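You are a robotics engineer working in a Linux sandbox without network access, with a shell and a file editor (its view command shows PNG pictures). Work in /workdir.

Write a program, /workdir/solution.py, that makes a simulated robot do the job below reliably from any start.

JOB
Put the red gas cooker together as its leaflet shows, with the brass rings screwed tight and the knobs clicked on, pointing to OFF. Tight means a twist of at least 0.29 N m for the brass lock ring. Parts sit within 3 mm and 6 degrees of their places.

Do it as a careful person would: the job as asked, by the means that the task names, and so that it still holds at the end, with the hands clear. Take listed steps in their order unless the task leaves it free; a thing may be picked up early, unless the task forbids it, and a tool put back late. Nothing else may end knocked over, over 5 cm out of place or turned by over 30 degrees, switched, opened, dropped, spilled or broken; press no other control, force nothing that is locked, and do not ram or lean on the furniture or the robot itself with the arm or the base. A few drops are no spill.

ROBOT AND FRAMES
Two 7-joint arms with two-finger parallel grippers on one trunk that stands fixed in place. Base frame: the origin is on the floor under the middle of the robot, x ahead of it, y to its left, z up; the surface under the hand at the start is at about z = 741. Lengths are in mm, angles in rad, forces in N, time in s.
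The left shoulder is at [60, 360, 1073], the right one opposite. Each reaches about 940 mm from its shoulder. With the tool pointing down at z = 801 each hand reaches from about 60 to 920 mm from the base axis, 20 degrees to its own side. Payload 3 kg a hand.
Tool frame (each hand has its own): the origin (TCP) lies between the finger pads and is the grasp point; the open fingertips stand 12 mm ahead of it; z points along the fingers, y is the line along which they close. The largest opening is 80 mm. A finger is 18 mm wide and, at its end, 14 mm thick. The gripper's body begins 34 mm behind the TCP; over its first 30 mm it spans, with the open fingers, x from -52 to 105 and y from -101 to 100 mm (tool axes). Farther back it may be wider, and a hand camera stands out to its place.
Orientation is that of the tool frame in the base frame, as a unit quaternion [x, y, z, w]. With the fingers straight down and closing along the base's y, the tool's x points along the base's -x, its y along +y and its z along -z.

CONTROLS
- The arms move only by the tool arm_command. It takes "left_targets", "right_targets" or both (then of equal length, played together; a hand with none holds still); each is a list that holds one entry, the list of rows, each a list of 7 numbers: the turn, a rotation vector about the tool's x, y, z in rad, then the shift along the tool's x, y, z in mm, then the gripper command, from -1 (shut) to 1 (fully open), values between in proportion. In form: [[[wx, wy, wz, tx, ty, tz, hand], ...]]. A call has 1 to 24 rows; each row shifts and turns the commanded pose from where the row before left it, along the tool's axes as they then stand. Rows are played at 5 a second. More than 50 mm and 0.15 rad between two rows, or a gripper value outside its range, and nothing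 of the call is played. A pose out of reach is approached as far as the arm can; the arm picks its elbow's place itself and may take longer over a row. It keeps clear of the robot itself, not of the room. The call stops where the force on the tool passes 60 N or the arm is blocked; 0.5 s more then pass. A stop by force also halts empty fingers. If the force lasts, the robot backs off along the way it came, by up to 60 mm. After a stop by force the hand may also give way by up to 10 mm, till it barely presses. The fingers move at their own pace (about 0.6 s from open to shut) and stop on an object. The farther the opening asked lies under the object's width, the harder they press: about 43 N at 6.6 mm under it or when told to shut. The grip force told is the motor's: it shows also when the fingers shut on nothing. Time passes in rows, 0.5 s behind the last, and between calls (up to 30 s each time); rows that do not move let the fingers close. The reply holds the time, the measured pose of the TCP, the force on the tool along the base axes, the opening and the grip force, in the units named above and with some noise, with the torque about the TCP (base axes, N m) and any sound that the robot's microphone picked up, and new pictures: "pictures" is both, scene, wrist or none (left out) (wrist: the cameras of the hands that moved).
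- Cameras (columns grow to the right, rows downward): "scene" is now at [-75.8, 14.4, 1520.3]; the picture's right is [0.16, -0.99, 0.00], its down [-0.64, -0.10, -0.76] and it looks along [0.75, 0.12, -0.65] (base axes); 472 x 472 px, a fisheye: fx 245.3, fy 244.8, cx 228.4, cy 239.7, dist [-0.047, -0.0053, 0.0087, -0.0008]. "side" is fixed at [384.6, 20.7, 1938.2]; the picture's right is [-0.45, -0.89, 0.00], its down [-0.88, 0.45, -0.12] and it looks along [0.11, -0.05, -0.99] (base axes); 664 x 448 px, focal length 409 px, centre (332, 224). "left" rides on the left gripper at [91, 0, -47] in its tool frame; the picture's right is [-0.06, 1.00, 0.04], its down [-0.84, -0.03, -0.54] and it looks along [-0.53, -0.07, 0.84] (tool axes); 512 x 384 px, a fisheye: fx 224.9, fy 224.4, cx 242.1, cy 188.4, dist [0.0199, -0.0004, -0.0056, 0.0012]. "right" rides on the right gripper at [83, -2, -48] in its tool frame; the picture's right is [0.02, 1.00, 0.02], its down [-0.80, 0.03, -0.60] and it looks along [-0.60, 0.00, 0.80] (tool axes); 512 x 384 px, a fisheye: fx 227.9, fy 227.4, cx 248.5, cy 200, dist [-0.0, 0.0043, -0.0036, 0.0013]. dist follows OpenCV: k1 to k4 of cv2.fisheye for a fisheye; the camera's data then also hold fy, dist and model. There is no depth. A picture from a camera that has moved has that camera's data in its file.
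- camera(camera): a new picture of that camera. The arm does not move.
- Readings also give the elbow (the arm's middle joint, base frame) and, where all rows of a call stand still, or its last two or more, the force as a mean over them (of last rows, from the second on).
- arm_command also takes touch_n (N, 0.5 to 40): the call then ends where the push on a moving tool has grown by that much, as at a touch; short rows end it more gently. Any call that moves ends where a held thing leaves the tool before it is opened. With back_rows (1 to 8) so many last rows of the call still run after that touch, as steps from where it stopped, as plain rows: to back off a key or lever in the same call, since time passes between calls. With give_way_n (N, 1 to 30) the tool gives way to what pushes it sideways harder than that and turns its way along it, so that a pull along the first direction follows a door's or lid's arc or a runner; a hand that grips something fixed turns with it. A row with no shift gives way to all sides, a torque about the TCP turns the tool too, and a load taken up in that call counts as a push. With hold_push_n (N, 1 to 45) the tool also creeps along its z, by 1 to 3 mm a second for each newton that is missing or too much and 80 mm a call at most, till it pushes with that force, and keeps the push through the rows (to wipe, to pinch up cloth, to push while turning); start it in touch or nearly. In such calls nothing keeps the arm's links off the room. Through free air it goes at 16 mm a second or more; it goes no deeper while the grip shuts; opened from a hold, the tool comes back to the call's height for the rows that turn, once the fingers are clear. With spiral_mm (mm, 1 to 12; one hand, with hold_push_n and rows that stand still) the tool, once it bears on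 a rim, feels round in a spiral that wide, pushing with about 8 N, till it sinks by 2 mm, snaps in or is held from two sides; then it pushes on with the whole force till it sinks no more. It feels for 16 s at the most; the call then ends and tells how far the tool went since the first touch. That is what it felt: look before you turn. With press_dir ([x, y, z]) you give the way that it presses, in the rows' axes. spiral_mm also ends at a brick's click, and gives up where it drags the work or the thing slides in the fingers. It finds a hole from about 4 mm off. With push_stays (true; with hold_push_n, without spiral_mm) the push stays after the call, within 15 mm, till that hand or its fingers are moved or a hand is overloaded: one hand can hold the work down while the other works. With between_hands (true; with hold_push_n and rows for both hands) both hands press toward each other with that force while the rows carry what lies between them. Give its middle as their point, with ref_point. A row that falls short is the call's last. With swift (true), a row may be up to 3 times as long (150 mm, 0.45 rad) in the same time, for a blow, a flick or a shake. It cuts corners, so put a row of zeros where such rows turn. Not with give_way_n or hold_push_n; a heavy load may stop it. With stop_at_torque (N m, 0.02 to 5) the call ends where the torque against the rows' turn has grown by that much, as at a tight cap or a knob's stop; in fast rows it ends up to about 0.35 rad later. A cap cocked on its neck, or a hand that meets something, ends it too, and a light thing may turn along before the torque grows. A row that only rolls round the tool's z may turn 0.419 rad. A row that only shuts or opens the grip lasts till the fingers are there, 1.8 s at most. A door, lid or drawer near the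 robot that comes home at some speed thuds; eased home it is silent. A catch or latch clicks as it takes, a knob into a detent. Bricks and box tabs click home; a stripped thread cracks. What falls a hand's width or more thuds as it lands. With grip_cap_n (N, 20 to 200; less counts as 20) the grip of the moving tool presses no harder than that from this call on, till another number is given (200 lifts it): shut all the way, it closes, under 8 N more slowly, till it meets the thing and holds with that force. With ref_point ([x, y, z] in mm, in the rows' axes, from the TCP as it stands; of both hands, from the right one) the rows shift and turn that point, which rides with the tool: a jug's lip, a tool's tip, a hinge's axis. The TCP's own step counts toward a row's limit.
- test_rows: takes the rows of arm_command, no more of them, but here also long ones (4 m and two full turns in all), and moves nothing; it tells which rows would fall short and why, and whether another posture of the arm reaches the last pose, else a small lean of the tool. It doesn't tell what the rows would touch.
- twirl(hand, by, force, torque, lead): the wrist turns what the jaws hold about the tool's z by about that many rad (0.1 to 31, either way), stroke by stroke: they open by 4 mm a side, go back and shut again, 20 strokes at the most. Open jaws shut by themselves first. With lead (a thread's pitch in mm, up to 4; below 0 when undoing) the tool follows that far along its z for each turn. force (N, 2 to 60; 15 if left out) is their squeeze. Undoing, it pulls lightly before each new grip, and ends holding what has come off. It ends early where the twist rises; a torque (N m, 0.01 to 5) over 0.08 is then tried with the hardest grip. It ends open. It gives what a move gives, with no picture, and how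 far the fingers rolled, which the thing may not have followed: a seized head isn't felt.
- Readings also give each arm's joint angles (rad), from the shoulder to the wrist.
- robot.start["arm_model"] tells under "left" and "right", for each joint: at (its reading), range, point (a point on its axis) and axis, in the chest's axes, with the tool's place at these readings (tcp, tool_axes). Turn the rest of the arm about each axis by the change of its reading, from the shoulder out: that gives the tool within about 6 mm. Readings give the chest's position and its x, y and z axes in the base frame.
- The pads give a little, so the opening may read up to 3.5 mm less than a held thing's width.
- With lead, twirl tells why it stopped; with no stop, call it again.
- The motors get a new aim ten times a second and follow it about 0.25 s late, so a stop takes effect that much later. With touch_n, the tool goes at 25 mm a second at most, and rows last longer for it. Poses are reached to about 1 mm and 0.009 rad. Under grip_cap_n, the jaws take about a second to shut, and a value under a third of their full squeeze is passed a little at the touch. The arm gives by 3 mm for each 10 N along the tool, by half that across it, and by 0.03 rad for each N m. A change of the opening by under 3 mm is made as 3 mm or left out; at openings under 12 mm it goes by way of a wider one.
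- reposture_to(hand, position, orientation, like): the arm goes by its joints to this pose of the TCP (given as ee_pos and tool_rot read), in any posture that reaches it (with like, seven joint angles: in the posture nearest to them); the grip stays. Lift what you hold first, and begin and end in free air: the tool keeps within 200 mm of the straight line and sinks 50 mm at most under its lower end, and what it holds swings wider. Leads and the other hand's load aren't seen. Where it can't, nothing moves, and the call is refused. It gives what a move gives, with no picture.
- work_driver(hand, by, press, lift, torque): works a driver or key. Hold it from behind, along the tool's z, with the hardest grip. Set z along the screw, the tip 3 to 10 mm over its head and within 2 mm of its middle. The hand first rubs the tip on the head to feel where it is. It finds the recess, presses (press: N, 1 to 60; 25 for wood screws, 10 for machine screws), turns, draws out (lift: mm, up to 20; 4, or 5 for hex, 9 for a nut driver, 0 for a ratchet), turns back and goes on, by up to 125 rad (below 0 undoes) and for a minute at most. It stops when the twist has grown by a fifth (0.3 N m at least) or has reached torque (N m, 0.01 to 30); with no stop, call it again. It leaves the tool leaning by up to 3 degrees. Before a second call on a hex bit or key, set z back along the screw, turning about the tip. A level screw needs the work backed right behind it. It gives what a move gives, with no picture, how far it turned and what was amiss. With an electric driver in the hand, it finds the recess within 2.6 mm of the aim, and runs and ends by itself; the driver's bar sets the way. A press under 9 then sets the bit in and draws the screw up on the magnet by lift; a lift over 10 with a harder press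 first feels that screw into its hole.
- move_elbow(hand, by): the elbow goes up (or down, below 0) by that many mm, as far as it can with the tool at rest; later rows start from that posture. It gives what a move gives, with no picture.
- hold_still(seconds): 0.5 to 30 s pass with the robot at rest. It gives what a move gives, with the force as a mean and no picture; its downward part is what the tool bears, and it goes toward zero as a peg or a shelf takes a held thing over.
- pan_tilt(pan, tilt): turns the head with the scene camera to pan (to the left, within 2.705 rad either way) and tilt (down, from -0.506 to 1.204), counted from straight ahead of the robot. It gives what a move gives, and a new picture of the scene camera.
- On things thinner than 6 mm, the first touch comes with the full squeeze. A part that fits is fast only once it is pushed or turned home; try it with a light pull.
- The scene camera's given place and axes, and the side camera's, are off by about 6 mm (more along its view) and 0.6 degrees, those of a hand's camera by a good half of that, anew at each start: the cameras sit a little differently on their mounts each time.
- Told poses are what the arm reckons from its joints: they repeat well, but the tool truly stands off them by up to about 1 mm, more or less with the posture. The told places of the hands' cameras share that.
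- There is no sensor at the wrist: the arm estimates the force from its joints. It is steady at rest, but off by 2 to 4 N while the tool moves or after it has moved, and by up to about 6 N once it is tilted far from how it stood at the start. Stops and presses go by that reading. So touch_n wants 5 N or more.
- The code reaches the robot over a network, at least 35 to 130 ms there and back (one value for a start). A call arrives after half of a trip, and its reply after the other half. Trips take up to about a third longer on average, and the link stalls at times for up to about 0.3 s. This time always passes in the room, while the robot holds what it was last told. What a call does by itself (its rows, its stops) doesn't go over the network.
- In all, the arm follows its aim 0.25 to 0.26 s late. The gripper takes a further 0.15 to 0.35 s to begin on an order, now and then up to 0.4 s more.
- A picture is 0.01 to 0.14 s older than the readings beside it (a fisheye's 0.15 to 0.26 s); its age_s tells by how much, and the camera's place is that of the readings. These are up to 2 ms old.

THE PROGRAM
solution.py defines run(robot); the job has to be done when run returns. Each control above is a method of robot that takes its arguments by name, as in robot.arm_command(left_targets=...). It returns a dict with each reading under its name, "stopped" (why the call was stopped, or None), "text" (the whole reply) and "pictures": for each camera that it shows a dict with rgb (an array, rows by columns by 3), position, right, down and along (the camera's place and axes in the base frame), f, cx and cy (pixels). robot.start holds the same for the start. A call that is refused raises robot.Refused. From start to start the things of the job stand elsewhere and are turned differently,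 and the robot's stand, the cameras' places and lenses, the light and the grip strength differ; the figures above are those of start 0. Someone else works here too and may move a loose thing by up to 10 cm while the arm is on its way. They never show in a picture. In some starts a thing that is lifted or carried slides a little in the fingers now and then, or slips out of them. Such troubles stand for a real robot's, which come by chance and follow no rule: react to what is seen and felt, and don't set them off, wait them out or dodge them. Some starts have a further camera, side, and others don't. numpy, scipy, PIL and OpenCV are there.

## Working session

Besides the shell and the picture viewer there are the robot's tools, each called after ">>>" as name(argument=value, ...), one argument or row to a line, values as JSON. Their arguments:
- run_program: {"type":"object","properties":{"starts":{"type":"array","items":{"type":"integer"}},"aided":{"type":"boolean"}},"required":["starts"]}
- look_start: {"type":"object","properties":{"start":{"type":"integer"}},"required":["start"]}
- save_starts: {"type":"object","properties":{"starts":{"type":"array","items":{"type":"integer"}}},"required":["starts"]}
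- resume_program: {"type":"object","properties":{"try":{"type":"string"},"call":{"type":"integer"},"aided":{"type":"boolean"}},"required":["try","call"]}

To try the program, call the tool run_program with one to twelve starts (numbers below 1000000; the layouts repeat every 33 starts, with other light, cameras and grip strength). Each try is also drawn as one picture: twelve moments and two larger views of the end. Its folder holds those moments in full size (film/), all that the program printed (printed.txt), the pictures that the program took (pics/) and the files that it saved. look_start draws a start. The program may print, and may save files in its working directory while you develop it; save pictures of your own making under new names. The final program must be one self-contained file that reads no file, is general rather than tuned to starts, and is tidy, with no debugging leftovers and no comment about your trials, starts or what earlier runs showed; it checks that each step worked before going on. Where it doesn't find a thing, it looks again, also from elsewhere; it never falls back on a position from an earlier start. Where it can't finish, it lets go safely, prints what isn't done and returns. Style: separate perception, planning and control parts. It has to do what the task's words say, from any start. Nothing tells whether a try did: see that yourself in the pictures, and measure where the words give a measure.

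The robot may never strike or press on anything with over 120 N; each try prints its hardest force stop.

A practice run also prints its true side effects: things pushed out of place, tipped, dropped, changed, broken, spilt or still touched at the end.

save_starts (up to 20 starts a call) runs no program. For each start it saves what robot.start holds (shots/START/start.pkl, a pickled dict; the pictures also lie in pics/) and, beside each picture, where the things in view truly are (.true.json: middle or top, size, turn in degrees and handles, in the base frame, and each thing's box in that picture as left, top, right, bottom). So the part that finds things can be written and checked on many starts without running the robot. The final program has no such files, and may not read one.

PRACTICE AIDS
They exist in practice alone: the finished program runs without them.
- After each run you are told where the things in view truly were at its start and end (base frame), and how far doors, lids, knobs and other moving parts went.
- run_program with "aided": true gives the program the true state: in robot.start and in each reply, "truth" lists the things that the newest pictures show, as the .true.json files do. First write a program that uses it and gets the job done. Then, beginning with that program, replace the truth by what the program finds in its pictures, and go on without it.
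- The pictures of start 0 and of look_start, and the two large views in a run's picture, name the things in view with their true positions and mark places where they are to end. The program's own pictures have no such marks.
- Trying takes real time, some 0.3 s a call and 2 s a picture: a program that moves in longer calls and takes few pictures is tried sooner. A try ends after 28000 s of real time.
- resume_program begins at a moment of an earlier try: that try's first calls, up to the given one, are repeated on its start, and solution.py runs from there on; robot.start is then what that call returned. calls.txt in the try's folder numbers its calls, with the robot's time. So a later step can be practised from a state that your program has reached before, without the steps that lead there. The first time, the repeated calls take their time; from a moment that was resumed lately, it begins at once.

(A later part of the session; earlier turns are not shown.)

```bash
cd /workdir && wc -l src/*.py && cat src/a_geometry.py src/b_shapes.py
```

```text
  107 src/a_geometry.py
  189 src/b_shapes.py
  616 src/c_perception.py
  450 src/d_planning.py
  130 src/e_control.py
  382 src/f_job.py
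 1874 total
"""Puts the two-ring gas cooker together.

The file has five parts: geometry, the shapes of the kit and of the hand, perception, planning and control.
Lengths are in mm and angles in degrees. A frame is a 4 x 4 matrix. A pose of a tool is six numbers: the
place of its TCP, the azimuth of the side on which its camera stands, its lean and its roll.
"""
import copy
import itertools
from collections import Counter
from contextlib import contextmanager, suppress
from dataclasses import dataclass, field

import cv2
import numpy as np
from scipy.ndimage import maximum_filter1d
from scipy.spatial.transform import Rotation

# ======================================================================================================
# Geometry
# ======================================================================================================

UP = np.array([0.0, 0.0, 1.0])
SIDES = {"left": 1, "right": -1}


def unit(v):
    return v / np.maximum(np.linalg.norm(v, axis=-1, keepdims=True), 1e-9)


def wrap(angle, period=360):
    return (angle + period / 2) % period - period / 2


def span(limit, step):
    """Evenly spaced values from -limit to limit."""
    return np.linspace(-limit, limit, 2 * int(np.ceil(limit / step)) + 1)


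def lattice(*values):
    """All combinations of the values, one to a row."""
    return np.stack(np.meshgrid(*values, indexing="ij"), -1).reshape(-1, len(values)).astype(float)


def motion(x):
    """The frames for shifts x[..., :3] and rotation vectors x[..., 3:6]."""
    x = np.asarray(x, float)
    frames = np.zeros(x.shape[:-1] + (4, 4))
    turns = Rotation.from_rotvec(x[..., 3:6].reshape(-1, 3), degrees=True)
    frames[..., :3, :3] = turns.as_matrix().reshape(x.shape[:-1] + (3, 3))
    frames[..., :3, 3] = x[..., :3]
    frames[..., 3, 3] = 1
    return frames


def upright(place, yaw=0.0):
    return motion([*place, 0, 0, yaw])


def turned(frame, yaws):
    """The frame, turned about its own z by each of the angles."""
    return frame @ motion(np.outer(yaws, [0, 0, 0, 0, 0, 1]))


def apply(frames, points):
    return np.asarray(points, float) @ np.swapaxes(frames[..., :3, :3], -1, -2) + frames[..., None, :3, 3]


def yaw_of(frame):
    return float(np.degrees(np.arctan2(frame[1, 0], frame[0, 0])))


def tilt_of(frame):
    return float(np.degrees(np.arccos(np.clip(frame[2, 2], -1, 1))))


def pose(place, azimuth, lean=0.0, roll=0.0):
    return np.array([*place, azimuth, lean, roll], float)


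def shifted(tool, shift):
    return tool + np.r_[shift, 0, 0, 0]


def tool_frame(tools):
    tools = np.asarray(tools)
    angles = (tools[..., 3:] * [1, -1, 1] + [0, 0, 180]).reshape(-1, 3)
    turns = Rotation.from_euler("ZYX", angles, degrees=True).as_rotvec(degrees=True)
    return motion(np.concatenate([tools[..., :3], turns.reshape(tools.shape[:-1] + (3,))], -1))


def tool_pose(frames, near_azimuth):
    """The poses of tool frames, with the azimuth wound to lie nearest to the given one."""
    yaw, pitch, roll = Rotation.from_matrix(frames[..., :3, :3] * [1, -1, -1]).as_euler("ZYX", degrees=True).T
    angles = np.stack([near_azimuth + wrap(yaw - near_azimuth), -pitch, roll], -1)
    return np.concatenate([frames[..., :3, 3], angles], -1)


def between(way, step, turn):
    """The poses of a way, filled in so that neighbours are at most step mm and turn degrees apart."""
    poses = [way[0]]
    for goal in way[1:]:
        change = np.abs(goal - poses[-1])
        count = max(1, np.linalg.norm(change[:3]) / step, np.hypot(change[3] + change[5], change[4]) / turn)
        poses += list(np.linspace(poses[-1], goal, int(np.ceil(count - 1e-6)) + 1)[1:])
    return np.array(poses)


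# ======================================================================================================
# Shapes of the kit (at its nominal size; the true size is measured) and of the hand
# ======================================================================================================
# An outline is an array of edge points, each with its place, the edge's direction and two directions that
# both have to face the camera for the edge to show. A part's frame stands at the middle of its foot. The
# cooker's frame stands at the middle of its top, with x toward the OFF marks and y toward the large burner.


def circle(radius, z, shows="all", centre=(0, 0)):
    angles = np.linspace(0, 2 * np.pi, int(np.clip(2.4 * radius, 16, 84)), endpoint=False) + 0.04
    out = np.c_[np.cos(angles), np.sin(angles), 0 * angles]
    facing = {"all": 0 * out + UP, "near": out, "far": -out}[shows]
    return np.stack([radius * out + [*centre, z], np.cross(UP, out), facing, facing], 1)


def line(start, end, facing=UP, count=6):
    points = np.linspace(start, end, count + 2)[1:-1]
    return np.stack(np.broadcast_arrays(points, unit(np.subtract(end, start)), facing, facing), 1)


def drum(radius, low, high, centre=(0, 0)):
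    return np.r_[circle(radius, low, "near", centre), circle(radius, high, "far", centre)]


def sized(outline, size):
    return outline * [[size], [1], [1], [1]]


def moved(outline, frame):
    return outline @ frame[:3, :3].T + np.outer([1, 0, 0, 0], frame[:3, 3])


def seen_from(direction, outline):
    return np.concatenate([outline[:, :3], 0 * outline[:, 3:] + direction], 1)


def skyline(start, end, face, other_face, count):
    """The edge between two faces, which shows where just one of them does."""
    return np.concatenate([seen_from(-sign * np.array(other_face), line(start, end, sign * np.array(face), count))
                           for sign in (-1, 1)])


KNOB_SKIRT = drum(16, 0, 14.6)


def knob_outline():
    parts = [KNOB_SKIRT[(KNOB_SKIRT[:, 0, 2] == 0) | (np.abs(KNOB_SKIRT[:, 0, 1]) > 6)]]
    parts += [line([2.5, y, 27], [14.5, y, 27], count=8) for y in (-1.9, 1.9)]
    parts += [line([x, -1.9, 27], [x, 1.9, 27], count=3) for x in (2.5, 14.5)]
    parts += [line([-15, -5, 26.6], [-15, 5, 26.6], [1, 0, 0], 4)]
    return np.concatenate(parts)


def stand_outline():
    prong = [line([29, -2.5, z], [29, 2.5, z], [facing, 0, 0], 2) for z, facing in ((62.5, 1), (54.5, -1))]
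    for side in (-1, 1):
        prong += [line([29, 3 * side, 62.5], [74, 3 * side, 62.5], [0, -side, 0], 12),
                  line([29, 3 * side, 54.5], [68, 3 * side, 54.5], [0, side, 0], 12)]
    prongs = [np.concatenate(prong) @ upright([0, 0, 0], 90 * i)[:3, :3] for i in range(4)]
    return np.concatenate(prongs + [circle(68.2, 22), circle(73.2, 22)])


@dataclass(frozen=True)
class Kind:
    name: str
    family: str
    radius: float
    height: float
    colour: str
    seat: float                                   # height of its foot over the cooker's top, once fitted
    rims: tuple                                   # a height, and the radii of the circles that show best there
    outline: np.ndarray = field(compare=False)
    period: float = 0                             # the turn after which it looks the same; 0 if it is round
    barrel: float = 0                             # the height of its round side, if the fingers can span that
    hollow: float = 0                             # the radius of the recess in its underside
    tilts: tuple = ((0, 50),)                     # the ranges of tilt in which it may lie after a fall


def spreader(size, radius):
    outline = np.r_[circle(radius, 18), circle(radius, 0, "near"), circle(12.4, 18, "near"), circle(12, 22, "far")]
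    return Kind(size + " flame spreader", "spreader", radius, 23, "steel", 20.6, (18, radius, 12.4), outline,
                barrel=18, hollow=16.5, tilts=((0, 50), (60, 110), (140, 180)))


def cover(size, radius):
    return Kind(size + " burner cover", "cover", radius, 12, "black", 37.8, (5, radius), drum(radius, 0, 9),
                barrel=9, hollow=14, tilts=((0, 35), (35, 80), (140, 180)))


BOWL = Kind("drip bowl", "bowl", 59, 14, "any", 0, (13.5, 58.8, 55.2),
            np.r_[circle(58.8, 13.3), circle(55.2, 13.8), circle(46.4, 2.4, "far"), circle(16.5, 2.4)])
RING = Kind("lock ring", "ring", 22.3, 14, "brass", 2.6, (14, 22.2, 16.4),
            np.r_[drum(22.2, 0, 14), circle(16.4, 14)], barrel=14, hollow=16.4, tilts=((0, 45), (45, 90)))
KNOB = Kind("knob", "knob", 16, 27, "black", 3, (9, 16.5), knob_outline(), 360, barrel=14.6, hollow=5,
            tilts=((0, 40), (75, 105), (115, 145), (165, 180)))
STAND = Kind("pot stand", "stand", 74.5, 63, "any", 0, (22, 68.2, 73.2), stand_outline(), 90)
SPREADERS = {"left": spreader("large", 28.7), "right": spreader("small", 21.4)}
COVERS = {"left": cover("large", 28.9), "right": cover("small", 21.5)}

# The leaflet's steps, in order. Each fills two places; a place is a kind of part and the side that it goes to.
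STEPS = [[(kinds[side] if isinstance(kinds, dict) else kinds, side) for side in SIDES]
         for kinds in (BOWL, RING, SPREADERS, COVERS, KNOB, STAND)]
PLACES = [place for step in STEPS for place in step]


def flipped(kind, size=1.0):
    """The move that turns a part over while its round side stays in place."""
    return motion([0, 0, size * kind.barrel, 180, 0, 0])


def all_round(kind):
    """The outline of a part that may lie any way up."""
    if not kind.barrel:
        return kind.outline
    ends = np.r_[circle(kind.radius, kind.barrel), circle(kind.radius, 0, "near")]
    top = [ends] + [circle(radius, kind.barrel) for radius in kind.rims[2:]]
    parts = [seen_from(UP, np.concatenate(top)),
             moved(seen_from(UP, np.r_[ends, circle(kind.hollow, kind.barrel)]), flipped(kind))]
    side = skyline([kind.radius, 0, 0], [kind.radius, 0, kind.barrel], [1, 0.213, 0], [1, -0.213, 0], int(kind.barrel / 2))
    parts += [moved(side, upright([0, 0, 0], yaw)) for yaw in range(0, 360, 24)]
    for sign in (-1, 1) if kind is KNOB else ():
        parts += [skyline([-15, 5.8 * sign, 27], [15, 5.8 * sign, 27], UP, [0, sign, 0], 15),
                  skyline([15 * sign, -5.8, 27], [15 * sign, 5.8, 27], UP, [sign, 0, 0], 5)]
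        parts += [skyline([15 * sign, y, 17], [15 * sign, y, 27], [0, y, 0], [sign, 0, 0], 5) for y in (-5.8, 5.8)]
    return np.concatenate(parts)


ROUGH_TABLE = 741.0
SIZES = 1 + span(0.1, 0.02)
CLUTTER_HEIGHT = 45.0
COOKER_HALF = np.array([100.0, 180.0])
COOKER_HEIGHT = 56.0
TUBE_HEIGHT = 29.8
THREAD_LENGTH = 13.0
SPINDLE_HEIGHT = 13.0
BURNERS = {side: (20, 90 * sign) for side, sign in SIDES.items()}
SPINDLES = {side: (-74, 40 * sign) for side, sign in SIDES.items()}
SOCKETS = [np.add(burner, corner) for burner in BURNERS.values() for corner in 50.2 * lattice([-1, 1], [-1, 1])]
SOCKET_OUTLINE = np.concatenate([drum(8, 0, 5.8, socket) for socket in SOCKETS])
COOKER_OUTLINE = np.concatenate(
    [SOCKET_OUTLINE] + [drum(8.4, 0, 2.8, spindle) for spindle in SPINDLES.values()]
    + [circle(radius, TUBE_HEIGHT, "all", burner) for burner in BURNERS.values() for radius in (9, 14.8)])
COOKER_RIM = np.concatenate([line([*COOKER_HALF * [x, y], 0], [*COOKER_HALF * [-y, x], 0], count=90)
                             for x, y in lattice([-1, 1], [-1, 1])])
LEDGES = {side: (-71, 117 * sign, 0) for side, sign in SIDES.items()}     # bare spots at the front of its top

# The leaflet leans back behind the cooker; its frame stands at the middle of its lower edge.
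LEAFLET_CORNER = np.array([140.0, 210.0, 263.0])
LEAFLET_OUTLINE = np.concatenate(
    [line(LEAFLET_CORNER * a, LEAFLET_CORNER * b, [-2, 0, 1], count) for a, b, count in
     (([0, 1, 0], [1, 1, 1], 14), ([0, -1, 0], [1, -1, 1], 14), ([0, -1, 0], [0, 1, 0], 8))])

FINGERTIP = 12.3


def block(low, high, step):
    """Points that fill a box."""
    return lattice(*[np.linspace(a, b, int(abs(b - a) / step) + 2) for a, b in zip(low, high)])


def solids(kind):
    """A part as convex pieces, each given by its corners."""
    def disc(radius, z):
        return circle(radius, z)[:, 0]

    if kind is STAND:
        pieces = [(block((29, -3, 54.5), (74, 3, 62.5), 99), 90), (block((68, -3, 0), (74, 3, 62.5), 99), 90),
                  (block((67.5, -10, 19), (73.5, 10, 25), 99), 15)]
        return [apply(upright([0, 0, 0], yaw), piece) for piece, step in pieces for yaw in range(0, 360, step)]
    if kind is KNOB:
        return [np.r_[disc(16, 0), disc(16, 14.6)], block((-15, -5.8, 14.6), (15, 5.8, 27), 99)]
    if kind is BOWL:
        return [np.r_[disc(47, 0), disc(kind.radius, kind.height)]]
    return [np.r_[disc(kind.radius, 0), disc(kind.radius, kind.barrel), disc(12, kind.height)]]


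def corners(kind, size):
    return size * np.concatenate(solids(kind))


def hand_blocks(opening):
    """The hand as boxes of points in the tool frame: the fingers, the body, its plug and the camera."""
    half = opening / 2
    fingers = [block((-9, s * half, -6), (9, s * (half + 14), FINGERTIP), 7) for s in (-1, 1)]
    fingers += [block((-11, s * (half + 7), -37), (11, s * (half + 27), -12), 9) for s in (-1, 1)]
    return fingers + [block((-27, -101, -60), (27, 101, -36), 12), block((-52, -16, -84), (-30, 16, -44), 12),
                      block((62, -24, -66), (105, 24, -33), 12)]
```

```bash
cd /workdir && cat src/c_perception.py
```

```text
# ======================================================================================================
# Perception
# ======================================================================================================


GOOD_MATCH, FAIR_MATCH = 0.5, 0.45


@dataclass
class Shot:
    """A picture of a hand camera, with the state of that hand."""
    side: str
    picture: dict
    tool: np.ndarray
    opening: float


class View:
    """A shot, made ready for measuring. mount is the correction of the camera's told place."""

    def __init__(self, shot, mount=None):
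        self.shot = shot
        self.lens = picture = shot.picture
        told = np.eye(4)
        told[:3, :3] = Rotation.from_matrix(np.c_[picture["right"], picture["down"], picture["along"]]).as_matrix()
        told[:3, 3] = picture["position"]
        self.from_base = (np.eye(4) if mount is None else mount) @ np.linalg.inv(told)
        self.position = np.linalg.inv(self.from_base)[:3, 3]
        self.image = cv2.GaussianBlur(np.asarray(picture["rgb"], np.float32), (0, 0), 0.7)
        self.edges = edge_field(self.image)
        lit = cv2.medianBlur(np.asarray(picture["rgb"], np.uint8).max(2), 5) > 12
        self.clear = np.zeros(lit.shape, np.uint8)
        if lit.any():
            cv2.fillConvexPoly(self.clear, cv2.convexHull(cv2.findNonZero(lit.astype(np.uint8))), 1)
        self.clear = cv2.erode(self.clear, np.ones((9, 9)), borderValue=0)
        blocks = hand_blocks(shot.opening)
        for points in (np.r_[blocks[0], blocks[2]], np.r_[blocks[1], blocks[3]]):
            self.hide(apply(shot.tool, points), 14 if mount is None else 2)
        for y in range(-100, 100, 20):
            self.hide(apply(shot.tool, block((-20, y, -90), (24, y + 20, -36), 50)), 14 if mount is None else 2)

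    def hide(self, points, margin=2):
        """Leaves out the pixels that a body covers."""
        hull = cv2.convexHull(np.round(self.project(points)).astype(np.int32))
        cv2.fillConvexPoly(self.clear, hull, 0)
        cv2.polylines(self.clear, [hull], True, 0, 2 * margin)

    def coarse(self, width, known):
        """The view with wider edges, but without the fine ones and those along a known outline."""
        view = copy.copy(self)
        view.edges = edge_field(cv2.GaussianBlur(self.image, (0, 0), width), 1.5)
        pixels, _, facing, _ = self.trace(known, self.from_base)
        for pixel in pixels[facing].round().astype(int).tolist():
            cv2.circle(view.edges, pixel, 3, (0, 0), -1)
        return view

    def pixels(self, points):
        """Where points of the camera's frame show."""
        lens = self.lens
        off_axis = np.maximum(np.hypot(points[..., 0], points[..., 1]), 1e-9)
        angle = np.arctan2(off_axis, points[..., 2])
        if lens.get("model") == "fisheye":
            bent = angle * np.polyval([*lens["dist"][::-1], 1], np.minimum(angle, 1.6) ** 2)
        else:
            bent = np.tan(np.minimum(angle, 1.4))
        focal = [lens["f"], lens.get("fy", lens["f"])]
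        return points[..., :2] * (bent / off_axis)[..., None] * focal + [lens["cx"], lens["cy"]]

    def project(self, points):
        return self.pixels(apply(self.from_base, points))

    def trace(self, outline, frames):
        """An outline's pixels, their normals, which of them face the camera and which are in clear view."""
        turn = np.swapaxes(frames[..., :3, :3], -1, -2)
        points = apply(frames, outline[:, 0])
        pixels = self.pixels(points)
        normals = unit(self.pixels(points + 0.1 * outline[:, 1] @ turn) - pixels)[..., ::-1] * [1, -1]
        facing = np.all([np.einsum("...i,...i", outline[:, i] @ turn, points) < 0 for i in (2, 3)], 0)
        return pixels, normals, facing, facing & (sample(self.clear, pixels, cv2.INTER_NEAREST) > 0)

    def match(self, outline, frames):
        """How well an outline lies on the picture's edges at each frame (up to 1), and how much of it shows."""
        pixels, normals, facing, shown = self.trace(outline, self.from_base @ frames)
        edges = sample(self.edges, pixels)
        nx, ny = normals[..., 0], normals[..., 1]
        agreement = ((edges[..., 0] * (nx * nx - ny * ny) + edges[..., 1] * 2 * nx * ny) * shown).sum(-1)
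        count, whole = shown.sum(-1), np.maximum(facing.sum(-1), 1)
        return agreement / np.maximum(count, 0.2 * whole), count / whole

    def worth(self, outline, frame):
        return self.match(outline, frame)[1] ** 2 * self.nearness(frame[:3, 3])

    def nearness(self, points):
        """A weight that favours points seen from near by and from above."""
        sight = self.position - points
        return (100 * sight[..., 2] / (sight ** 2).sum(-1)) ** 2

    def edge_offsets(self, pixels, normals, reach):
        """How far along its normal the strongest edge near each pixel lies, and whether there is one."""
        steps = np.arange(-reach - 0.5, reach + 0.51, 0.25)
        profile = sample(self.image, pixels[:, None] + steps[:, None] * normals[:, None], cv2.INTER_CUBIC)
        slope = np.linalg.norm(profile[:, 4:] - profile[:, :-4], axis=2)
        before, at, after = slope[:, :-2], slope[:, 1:-1], slope[:, 2:]
        steps = steps[3:-3]
        peaks = np.where((at >= before) & (at > after) & (at > 4), at / (1 + 2 * (steps / reach) ** 2), 0)
        best = np.arange(len(pixels)), peaks.argmax(1)
        bend = np.minimum(before[best] - 2 * at[best] + after[best], -1e-6)
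        return steps[best[1]] + 0.125 * (before[best] - after[best]) / bend, peaks[best] > 0


def edge_field(image, coarseness=1):
    """For each pixel, the direction across its edge as a doubled angle, of length 0 (no edge) to 1."""
    dx, dy = (cv2.Sobel(image, cv2.CV_32F, *order, scale=1 / 8) for order in ((1, 0), (0, 1)))
    mean = np.full((1, 3), 1 / 3)
    xx, xy, yy = (cv2.GaussianBlur(cv2.transform(p, mean), (0, 0), 0.6) for p in (dx * dx, dx * dy, dy * dy))
    faint = coarseness * (1.2 + 0.018 * cv2.GaussianBlur(cv2.transform(image, mean), (0, 0), 2))
    return np.dstack([xx - yy, 2 * xy]) / (xx + yy + faint ** 2)[..., None]


def sample(image, pixels, method=cv2.INTER_LINEAR):
    rows = pixels.reshape(-1, pixels.shape[-2], 2).astype(np.float32)
    return cv2.remap(image, rows, None, method).reshape(pixels.shape[:-1] + image.shape[2:])


def fit_outline(outline, views, frames_of, guess, spread, reaches, start=None):
    """Adjusts numbers x, known as guess +- spread, till the outline lies on the edges of all the views.

    frames_of(x) gives the outline's frame in each camera's axes; reaches are the search widths in pixels.
    """
    x = np.array(guess if start is None else start, float)
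    spread = np.asarray(spread, float)
    for reach in reaches:
        frames = frames_of(x)
        changes = np.array([(frames_of(x + step) - frames) / 1e-3 for step in np.diag(1e-3 * spread)])
        slopes, gaps = [], []
        for i, view in enumerate(views):
            pixels, normals, _, shown = view.trace(outline, frames[i])
            offsets, found = view.edge_offsets(pixels, normals, reach)
            points = apply(frames[i], outline[:, 0])
            pull = np.stack([((view.pixels(points + step) - pixels) * normals).sum(1) / 0.01
                             for step in 0.01 * np.eye(3)], 1)
            slopes.append((apply(changes[:, i], outline[:, 0]) * pull).sum(2).T[shown & found])
            gaps.append(offsets[shown & found])
        slopes, gaps = np.concatenate(slopes), np.concatenate(gaps)
        step = np.zeros(len(x))
        for _ in range(4):
            weighted = slopes.T / (1 + ((gaps - slopes @ step) / (0.3 * reach)) ** 2)
            step = np.linalg.solve(weighted @ slopes + np.eye(len(x)), weighted @ gaps - (x - guess) / spread)
        x += step * spread
    return x


def match_all(outline, views, frames):
    """The match of an outline over several views; near and steep views count most."""
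    total, weights = 0, 1e-9
    for view in views:
        quality, shown = view.match(outline, frames)
        weight = shown ** 2 * view.nearness(frames[..., :3, 3])
        total, weights = total + weight * quality, weights + weight
    return total / weights


def match_many(outline, views, frames):
    sparse = outline[::min(1 + len(outline) // 150, 3)]
    return np.concatenate([match_all(sparse, views, frames[i:i + 500]) for i in range(0, len(frames), 500)])


def evidence(outline, views, frame):
    """By how many points an outline lies better on the edges than a chance fit would."""
    return sum((view.match(outline, frame)[0] - GOOD_MATCH) * view.trace(outline, view.from_base @ frame)[2].sum()
               for view in views)


def track(outline, views, frame, offsets, spread):
    """Finds an outline near a frame: tries the offsets, then fits. Gives the frame and its match."""
    quality = match_many(outline, views, frame @ motion(offsets))
    cameras = np.array([view.from_base for view in views])
    x = fit_outline(outline, views, lambda x: cameras @ frame @ motion(x), np.zeros(6), spread,
                    (3, 2.5, 2, 1.5, 1.5), offsets[quality.argmax()])
    frame = frame @ motion(x)
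    return frame, float(match_all(outline, views, frame))


class Plan:
    """A grid over the table, for looking at it from above."""
    STEP = 2.5
    POINTS = np.stack(np.meshgrid(np.arange(200, 1100, STEP), np.arange(-760, 760, STEP), indexing="ij"), -1)

    @classmethod
    def of(cls, view, z):
        """The view as if all of it lay at height z, and how much it is worth at each point."""
        points = np.dstack([cls.POINTS, np.full(cls.POINTS.shape[:2], z)])
        pixels = view.project(points)
        worth = view.nearness(points) * (unit(view.position - points)[..., 2] > 0.5)
        return sample(view.image, pixels), (worth * sample(view.clear, pixels, cv2.INTER_NEAREST)).astype(np.float32)


def spot_cooker(views, z, sizes, marks):
    """The rough frame and size of the cooker, from the red oblong at height z and the marks on it, or None."""
    votes, total = 0, 1e-6
    for view in views:
        image, worth = Plan.of(view, z)
        red, green, blue = np.moveaxis(image, 2, 0)
        votes, total = votes + worth * ((red > 1.8 * green + 8) & (red > 1.2 * blue)), total + worth
    around = Plan.POINTS[:201, :201] - Plan.POINTS[100, 100]
    trials = []
    for size, yaw in lattice(sizes, span(87, 3)):
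        outside = (np.abs(around @ upright([0, 0, 0], yaw)[:2, :2]) - size * COOKER_HALF).max(-1)
        oblong = np.clip(0.5 - outside / Plan.STEP, 0, 1)
        fit = cv2.filter2D(votes / total, -1, oblong) - 0.55 * oblong.sum()
        trials.append((fit.max(), upright([*Plan.POINTS.reshape(-1, 2)[fit.argmax()], z], yaw), size))
    _, frame, size = max(trials, key=lambda trial: trial[0])
    outline = sized(marks, size)
    offsets = lattice(span(27, 3), span(18, 3), span(14, 7), [0], [0], span(4.5, 1.5))
    for view in sorted(views, key=lambda view: -view.worth(outline, frame))[:3]:
        found, quality = track(outline, [view], frame, offsets, [20, 20, 20, 0.3, 0.3, 4])
        if quality > 0.45:
            return upright([*found[:2, 3], z], yaw_of(found)), size
    return None


def calibrate(views, frame, size):
    """Fits the cooker's frame and size and both cameras' mounts to views of the bare cooker."""
    def scaled(k):
        return np.diag([k, k, k, 1])

    def placed(x, shifts):
        return motion(np.c_[shifts, 0 * shifts]) @ upright(x[:3], x[3]) @ scaled(x[4])

    def mounts_of(x):
        return dict(zip(SIDES, motion(x[5:17].reshape(2, 6))))

    def frames_of(x):
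        mounts = mounts_of(x)
        return np.array([mounts[v.shot.side] @ v.from_base for v in views]) @ placed(x, x[17:].reshape(-1, 3))

    views = [view for view in views if unit(view.position - frame[:3, 3])[2] > 0.55
             and view.match(COOKER_OUTLINE, frame)[1] > 0.5]
    shifts = lattice(span(15, 2.5), span(15, 2.5), span(18, 6))
    trials = []
    for yaw in yaw_of(frame) + span(1, 1):
        x = np.r_[frame[:3, 3], yaw, size]
        quality = np.array([view.match(COOKER_OUTLINE[::3], placed(x, shifts))[0] for view in views])
        trials.append((quality.max(1).mean(), np.r_[x, np.zeros(12), shifts[quality.argmax(1)].ravel()]))
    start = max(trials, key=lambda trial: trial[0])[1]
    spread = [30, 30, 0.3, 5, 0.1] + [3, 3, 5, 0.4, 0.4, 0.4] * 2 + [0.3] * 3 * len(views)
    x = fit_outline(COOKER_OUTLINE, views, frames_of, np.r_[start[:17], 0 * start[17:]], spread,
                    (3, 3, 2.5, 2, 2, 1.5, 1.5, 1.5), start)
    quality = [view.match(COOKER_OUTLINE, np.linalg.inv(view.from_base) @ seen)[0]
               for view, seen in zip(views, frames_of(x))]
    return upright(x[:3], x[3]), x[4], mounts_of(x), float(np.median(quality))


def rim_maps(views, table, size, kinds):
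    """For each kind of part, how well its circles show at each point of the plan."""
    maps = {}
    for height, group in itertools.groupby(sorted(kinds, key=lambda kind: kind.rims), lambda kind: kind.rims[0]):
        edges, total = 0, 1e-4
        for view in views:
            image, worth = Plan.of(view, table + size * height)
            worth = cv2.erode(worth, np.ones((3, 3)))[..., None]
            edges, total = edges + worth * edge_field(image, 2), total + worth
        for kind in group:
            reach = int(size * kind.radius / Plan.STEP) + 4
            rows, columns = Plan.STEP * np.mgrid[-reach:reach + 1, -reach:reach + 1]
            rim = sum(np.exp(-((np.hypot(rows, columns) - size * radius) / 2) ** 2) for radius in kind.rims[1:])
            doubled = 2 * np.arctan2(rows, columns)
            maps[kind] = sum(cv2.filter2D((edges / total)[..., i], -1, rim * wave(doubled) / rim.sum())
                             for i, wave in enumerate((np.cos, np.sin)))
    return maps


def has_colour(views, kind, size, frame):
    """Whether what lies at this frame has the kind's colour, judged against what is round it."""
    body = np.concatenate([circle(share * kind.radius, kind.rims[0])[:, 0] for share in (0.8, 0.9)])
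    ground = np.concatenate([circle(kind.radius + gap, 0)[:, 0] for gap in (12, 20)])
    tones, weights = [], []
    for view in views:
        own, around = (np.median(sample(view.image, view.project(apply(frame, size * points))), 0)
                       for points in (body, ground))
        tones.append(np.log((np.r_[own, own.max()] + 6) / (np.r_[around, around.max()] + 6)))
        weights.append(view.worth(sized(kind.outline, size), frame) + 1e-12)
    red, green, blue, light = np.average(tones, 0, np.sqrt(weights))
    seen = "brass" if (red + green) / 2 - blue > 0.26 else "black" if light < -0.48 else "steel"
    return kind.colour in (seen, "any")


def pointer_yaw(views, size, frame):
    """The turn, from this frame, at which a knob's white pointer stands out most."""
    yaws = np.arange(0.0, 360, 3)
    spots = size * np.array([[x, y, KNOB.height] for y in (0, -4, 4) for x in (5, 8, 11, 13)])
< truncated lines 292-341 >
...)], np.zeros((1, 6)), [3, 3, 3, 6, 6, 6])[0] @ foot


def find_leaflet(views, cooker, table):
    """The frame and size of the leaflet; if it does not show clearly, a larger one in its stead."""
    behind = cooker @ upright([125, 0, table - cooker[2, 3]])
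    views = sorted(views, key=lambda view: -view.worth(LEAFLET_OUTLINE, behind))[:4]
    offsets = lattice(span(30, 5), span(80, 4), [0], [0], [0], span(7.5, 2.5))
    trials = [(*track(sized(LEAFLET_OUTLINE, size), views, behind, offsets, [50, 50, 0.1, 0.01, 0.01, 10]), size)
              for size in 1 + span(0.075, 0.025)]
    frame, quality, size = max(trials, key=lambda trial: trial[1])
    return (frame, size) if quality > 0.45 else (behind @ upright([-20, 0, 0]), 1.25)


@dataclass(eq=False)
class Part:
    kind: Kind
    frame: np.ndarray
    state: str = "loose"                          # loose, held or fitted
    side: str = ""                                # the burner that it is fitted to

    def askew(self):
        return tilt_of(self.frame) > 5


class Scene:
    """What is known of the things on the table, and the ways to bring that up to date."""

    def __init__(self, cooker, size, mounts):
        self.cooker, self.size, self.mounts = cooker, size, mounts
        self.table = cooker[2, 3] - size * COOKER_HEIGHT
        self.parts = []
        self.last_seen = {}
        self.leaflet = None
        self.clutter = np.zeros(Plan.POINTS.shape[:2], bool)
        self.off_limits = ~self.on_cooker(Plan.POINTS, 400)
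        self.random = np.random.default_rng(0)

    def view(self, shot):
        return View(shot, self.mounts[shot.side])

    def outline(self, kind):
        return sized(kind.outline, self.size)

    def missing(self):
        return Counter(kind for kind, _ in PLACES) - Counter(part.kind for part in self.parts)

    def loose(self, kind):
        return [part for part in self.parts if part.kind is kind and part.state == "loose"]

    def open_sides(self, kind):
        filled = [(part.kind, part.side) for part in self.parts]
        return [side for side in SIDES if (kind, side) in PLACES and (kind, side) not in filled]

    def middle(self, part):
        return apply(part.frame, [self.size * part.kind.height / 2 * UP])[0]

    def forget(self, part):
        self.parts.remove(part)
        self.last_seen[part.kind] = self.middle(part)

    def seat(self, kind, side):
        """The frame that a part is to end in."""
        place = (SPINDLES if kind is KNOB else BURNERS)[side]
        seat = self.cooker @ upright(self.size * np.r_[place, kind.seat], 45 if kind is STAND else 0)
        for part in self.parts:
            if kind.family == "cover" and part.kind.family == "spreader" and part.side == side:
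                seat[:2, 3] += 0.7 * (part.frame[:2, 3] - seat[:2, 3])
        return seat

    def on_cooker(self, points, margin=0.0):
        local = (points[..., :2] - self.cooker[:2, 3]) @ self.cooker[:2, :2]
        return (np.abs(local) < self.size * COOKER_HALF + margin).all(-1)

    def taken(self, points, margin):
        """Whether points lie on the cooker or a known part, or within a margin of one."""
        taken = self.on_cooker(points, margin)
        for part in self.parts:
            taken |= np.linalg.norm(points[..., :2] - self.middle(part)[:2], axis=-1) < self.size * part.kind.radius + margin
        return taken

    def take_stock(self, views):
        """Forgets the loose parts that have gone from their places, then looks for all that are missing."""
        for part in [part for part in self.parts if part.state == "loose"]:
            outline = self.outline(part.kind)
            good = [view for view in views if view.worth(outline, part.frame) > 0.03]
            if good and match_all(outline, good, part.frame) < 0.3 or part.askew():
                self.forget(part)
        found = []
        for kind, strength in rim_maps(views, self.table, self.size, self.missing()).items():
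            peaks = (strength == cv2.dilate(strength, np.ones((9, 9)))) & (strength > 0.25)
            peaks &= ~self.taken(Plan.POINTS, 0.7 * self.size * kind.radius) & ~self.off_limits
            frames = (upright([*point, self.table]) for point in Plan.POINTS[peaks][np.argsort(-strength[peaks])][:60])
            for frame in itertools.islice((f for f in frames if has_colour(views, kind, self.size, f)), 7):
                found.append((kind, *locate(views, kind, self.size, frame, 3)))
        for kind, frame, quality in sorted(found, key=lambda entry: -entry[2]):
            if (quality > GOOD_MATCH + 0.08 and self.missing()[kind]
                    and not self.taken(frame[:3, 3], 0.7 * self.size * kind.radius)):
                self.parts.append(Part(kind, frame))

    def map_surroundings(self, views):
        """Notes the leaflet, and where the table is not bare: other things, and the table's edges."""
        self.leaflet = find_leaflet(views, self.cooker, self.table)
        edges, total = 0, 1e-4
        for view in views:
            image, worth = Plan.of(view, self.table + 6)
            edges, total = edges + worth * np.linalg.norm(edge_field(image, 2), axis=2), total + worth
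        busy = ((edges > 0.45 * total) & ~self.taken(Plan.POINTS, 16)).astype(np.uint8)
        busy = cv2.morphologyEx(busy, cv2.MORPH_OPEN, np.ones((2, 2)))
        self.clutter = cv2.dilate(cv2.morphologyEx(busy, cv2.MORPH_CLOSE, np.ones((9, 9))), np.ones((3, 3))) > 0
        if not self.missing() and not self.last_seen:
            self.off_limits |= cv2.dilate(self.clutter.astype(np.uint8), np.ones((5, 5))) > 0

    def unexplained(self, views):
        """How many edges show at each point of the plan, beside those of the known parts and the cooker's sides."""
        edges, total = 0, 1e-3
        box = apply(self.cooker, self.size * block([*-COOKER_HALF - 3, -COOKER_HEIGHT], [*COOKER_HALF + 3, 0], 999))
        for view in (self.view(view.shot) for view in views):
            for part in self.parts:
                if part.kind is not BOWL:
                    self.hide_part(view, part.kind, part.frame)
            for z, where in ((self.cooker[2, 3], self.on_cooker(Plan.POINTS, -8)), (self.table, ~self.off_limits)):
                image, worth = Plan.of(view, z + 10)
                worth = where * cv2.erode(worth, np.ones((3, 3)))
                edges, total = edges + worth * np.linalg.norm(edge_field(image, 2), axis=2), total + worth
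                view.hide(box)
        return edges / total

    def suspects(self, views, kind):
        """Groups of spots on which a missing part may lie, the likeliest group first."""
        def distances(point):
            return np.linalg.norm(Plan.POINTS - point[:2], axis=-1)

        edges = cv2.GaussianBlur(self.unexplained(views), (0, 0), 2)
        edges = np.where(self.on_cooker(Plan.POINTS, 12), edges, 8 * (edges - 0.28))
        edges = np.maximum(edges, 0.3 * self.on_cooker(Plan.POINTS, 1.3 * kind.radius))
        odds = cv2.GaussianBlur(edges, (0, 0), min(0.6 * kind.radius, 20) / Plan.STEP) ** 2
        odds /= 1 + (distances(self.last_seen.get(kind, apply(self.cooker, [[-220, 0, 0]])[0])) / 60) ** 2
        for _ in range(5):
            near = distances(Plan.POINTS.reshape(-1, 2)[odds.argmax()]) < 50 + kind.radius
            count = 8000 if kind.barrel else 30000
            points = self.random.choice(Plan.POINTS[near], count, p=odds[near] / odds[near].sum())
            ground = np.where(self.on_cooker(points), self.cooker[2, 3], self.table)
            yield np.c_[points, ground + self.taken(points, 0) * self.random.uniform(-1, 6.5, count).clip(0) ** 2]
            odds[near] *= 0.05

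    def identify(self, shots, kind, spots):
        """Looks for a missing part that may lie any way up on one of the spots, and tells whether it is there."""
        views = [self.view(shot) for shot in shots]
        known = np.concatenate([moved(sized(np.r_[COOKER_OUTLINE, COOKER_RIM], self.size), self.cooker)]
                               + [moved(self.outline(part.kind), part.frame) for part in self.parts])
        outline, found = sized(all_round(kind), self.size), []
        frames = [search_any_way_up(views, known, kind, self.size, spots, tilts, self.random) for tilts in kind.tilts]
        frames += [self.frame_at_seat(shots, kind, side) for side in self.open_sides(kind)]
        for part in [Part(kind, frame) for frame in frames if frame is not None]:
            quality = np.median([view.match(outline, part.frame)[0] for view in views]) - 0.1 * (kind is BOWL)
            is_new = all(np.linalg.norm(self.middle(other) - self.middle(part)) > 9
                         for other in self.parts if other.kind.colour == kind.colour)
            if quality > GOOD_MATCH and is_new and has_colour(views, kind, self.size, part.frame):
                found.append(part)
        if found:
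            self.settle(max(found, key=lambda part: evidence(outline, views, part.frame)), views)
        return bool(found)

    def settle(self, part, views):
        """Adds a part that was found any way up: as fitted if it lies on its seat, and level if it nearly is."""
        kind = part.kind
        if kind is RING and tilt_of(part.frame) > 90:
            part.frame = part.frame @ flipped(RING, self.size)
        if not part.askew():
            place = part.frame[:3, 3]
            z = min((self.table, self.cooker[2, 3]), key=lambda z: abs(z - place[2]))
            level = upright([*place[:2], z if abs(z - place[2]) < 2.5 else place[2]], yaw_of(part.frame))
            part.frame = locate(views, kind, self.size, level, 2)[0]
        for side in self.open_sides(kind):
            miss = part.frame[:3, 3] - self.seat(kind, side)[:3, 3]
            on_thread = kind is RING and np.hypot(*miss[:2]) < 4 and miss[2] < self.size * THREAD_LENGTH
            if on_thread or self.sits_well(kind, side, part.frame):
                part.state, part.side = "fitted", side
        self.parts.append(part)

    def hide_part(self, view, kind, frame):
        for piece in solids(kind):
            view.hide(apply(frame, self.size * piece))

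    def move_cooker(self, frame):
        for part in self.parts:
            if part.state != "held" and self.on_cooker(part.frame[:3, 3]):
                part.frame = frame @ np.linalg.inv(self.cooker) @ part.frame
        self.cooker = frame

    def update_cooker(self, shot, held=None):
        """Measures anew where the cooker stands; held is the kind and frame of a part that blocks the view."""
        view = self.view(shot)
        for part in self.parts:
            if part.state == "loose" or part.state == "fitted" and part.kind not in (BOWL, RING):
                self.hide_part(view, part.kind, part.frame)
        if held:
            self.hide_part(view, *held)
        outline = sized(COOKER_OUTLINE, self.size)
        with_bowls = np.concatenate([outline] + [moved(self.outline(BOWL), np.linalg.inv(self.cooker) @ part.frame)
                                                 for part in self.parts if part.kind is BOWL and part.state == "fitted"])
        for shift, yaw in ((5, 1.5), (15, 4.5)):
            offsets = lattice(span(shift, 2.2), span(shift, 2.2), [0], [0], [0], span(yaw, 1.15))
            frame, quality = track(outline, [view], self.cooker, offsets, [100, 100, 0.3, 0.01, 0.01, 30])
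            if max(quality, match_all(with_bowls, [view], frame) - 0.1) > FAIR_MATCH:
                self.move_cooker(frame)
                return True
        return False

    def find_cooker(self, views):
        """Finds the cooker in the views of a survey, wherever it has got to."""
        def measured():
            best = sorted(views, key=lambda view: -view.worth(SOCKET_OUTLINE, self.cooker))[:2]
            return any(self.update_cooker(view.shot) for view in best)

        if not measured():
            spotted = spot_cooker(views, self.cooker[2, 3], [self.size], SOCKET_OUTLINE)
            if spotted:
                self.move_cooker(spotted[0])
                measured()

    def update_part(self, shot, part):
        """Measures a loose part from close by, and which way up it is. False if it is no longer there."""
        views, kind = [self.view(shot)], part.kind
        outline = sized(all_round(kind), self.size)
        if part.askew():
            frame, quality = follow(outline, views, part.frame, 4.5)
        else:
            frame, quality = locate(views, kind, self.size, part.frame, 7)
            if kind.family in ("spreader", "cover"):
                over = follow(outline, views, frame @ motion([0, 0, self.size * kind.height, 180, 0, 0]), 7.5)
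                if evidence(outline, views, over[0]) > max(evidence(outline, views, frame), 0):
                    frame, quality = over
        is_there = quality > FAIR_MATCH - 0.1 * part.askew()
        if is_there:
            part.frame = frame
        return is_there

    def held_frame(self, shot, kind, expected):
        """Where a part sits in the hand, as a frame in the tool's axes; None if it does not show."""
        in_tool, view = moved(self.outline(kind), expected), self.view(shot)
        best = None
        for slide, swing in ((1, 2), (10, 2 if kind.barrel else 12)):
            tip = 0 if kind.barrel else swing
            offsets = lattice([0], [0], -np.arange(-1, slide + 1), span(tip, 2), span(swing, 2), [0])
            offsets[:, :3] = offsets[:, :3] @ expected[:3, :3].T
            spread = [1 + slide / 4, 0.3 + tip, slide, 0.3 + tip, swing, 0.3 + min(tip, 3)]
            frame, quality = track(in_tool, [view], shot.tool, offsets, spread)
            if quality > (best[1] + 0.1 if best else 0.4):
                best = np.linalg.inv(shot.tool) @ frame @ expected, quality
            if quality > 0.7:
                break
        return best[0] if best else None

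    def sits_well(self, kind, side, frame):
        miss = np.linalg.inv(self.seat(kind, side)) @ frame
        turn = abs(wrap(yaw_of(miss), kind.period)) if kind.period else 0
        return np.hypot(*miss[:2, 3]) < 3.2 and abs(miss[2, 3]) < 3 and max(tilt_of(miss), turn) < 6

    def frame_at_seat(self, shots, kind, side):
        """The frame of a part that lies on or near its seat; None if none shows there."""
        outline, views, seat = self.outline(kind), [self.view(shot) for shot in shots], self.seat(kind, side)
        best = None
        for shift, tilt in ((2, 0), (10, 16)):
            shifts, tilts = span(shift, 1 + shift / 10), span(tilt, 8)
            offsets = lattice(shifts, shifts, np.linspace(0, 4 + tilt / 2, 4), tilts, tilts, [0])
            spread = [5, 5, 5, 2 + tilt / 3, 2 + tilt / 3, 10 if kind.period else 0.01]
            frame, quality = track(outline, views, seat, offsets, spread)
            if quality > (best[1] + 0.08 if best else 0.4):
                best = frame, quality
            if quality > 0.7:
                break
        return best[0] if best else None
```

```bash
cd /workdir && sed -n 286,345p src/c_perception.py
```

```text
def pointer_yaw(views, size, frame):
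    """The turn, from this frame, at which a knob's white pointer stands out most."""
    yaws = np.arange(0.0, 360, 3)
    spots = size * np.array([[x, y, KNOB.height] for y in (0, -4, 4) for x in (5, 8, 11, 13)])
    lanes = apply(turned(frame, yaws), spots)
    contrast = 0
    for view in views:
        light = np.sqrt(sample(view.image, view.project(lanes)).min(-1)).reshape(-1, 3, 4)
        weight = view.worth(sized(KNOB.outline, size), frame)
        contrast = contrast + weight * (light[:, 0] - light[:, 1:].max(1)).mean(1)
    return yaws[np.argmax(contrast)]


def locate(views, kind, size, frame, reach):
    """Finds an upright part within reach of a frame, turned any way. Gives its frame and its match."""
    outline = sized(kind.outline, size)
    shifts = span(reach, 1.5 if kind.radius < 40 else 2)
    spread = [10, 10, 0.3, 0.01, 0.01, 100 if kind.period else 0.01]
    if kind is KNOB:
        frame, _ = track(sized(KNOB_SKIRT, size), views, frame, lattice(shifts, shifts, *[[0]] * 4), spread[:5] + [0.01])
        frame = frame @ upright([0, 0, 0], pointer_yaw(views, size, frame))
        return track(outline, views, frame, np.zeros((1, 6)), spread)
    yaws = span(kind.period / 2, 3) if kind.period else [0]
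    return track(outline, views, frame, lattice(shifts, shifts, [0], [0], [0], yaws), spread)


def follow(outline, views, frame, reach):
    """Finds an outline that has only shifted sideways from a frame. Gives its frame and its match."""
    place, shifts = upright(frame[:3, 3]), span(reach, 1.5)
    lie = np.linalg.inv(place) @ frame
    place, quality = track(moved(outline, lie), views, place, lattice(shifts, shifts, *[[0]] * 4), [3, 3] + [0.01] * 4)
    return place @ lie, quality


def search_any_way_up(views, known, kind, size, spots, tilts, random):
    """The frame that best fits a part that lies on one of the spots, sought from within a range of tilts."""
    def judge(stage, frames):
        return sum(match_many(outline, [view], frames) for view in stage)

    foot = upright([0, 0, -size * kind.height / 2])
    outline = moved(sized(all_round(kind), size), foot)
    angles = random.uniform([0, tilts[0], 0], [360, tilts[1], 360], spots.shape)
    frames = motion(np.c_[0 * spots, Rotation.from_euler("ZYZ", angles, True).as_rotvec(degrees=True)])
    lowest = apply(frames @ foot, corners(kind, size)[::3])[..., 2].min(1)
    frames[:, :3, 3] = spots - np.outer(lowest, UP)
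    coarse = [view.coarse(1 + kind.radius / 40, known) for view in views]
    quality = judge(coarse, frames)
    for stage, kept, jitter in ((coarse, 150, 3.5), (coarse, 60, 2.5), (coarse, 30, 1.8), (views, 15, 1.2), (views, 8, 0.7)):
        jitter *= np.r_[1, 1, 1.5, [90 / kind.radius] * 3] * random.normal(0, 1, (kept, 10 + 400 // kept, 6))
        jitter[:, 0] = 0
        trials = frames[np.argsort(-quality)[:kept], None] @ motion(jitter)
        quality = judge(stage, trials.reshape(-1, 4, 4)).reshape(kept, -1)
        frames, quality = trials[np.arange(kept), quality.argmax(1)], quality.max(1)
    return track(outline, views, frames[quality.argmax()], np.zeros((1, 6)), [3, 3, 3, 6, 6, 6])[0] @ foot


def find_leaflet(views, cooker, table):
    """The frame and size of the leaflet; if it does not show clearly, a larger one in its stead."""
```

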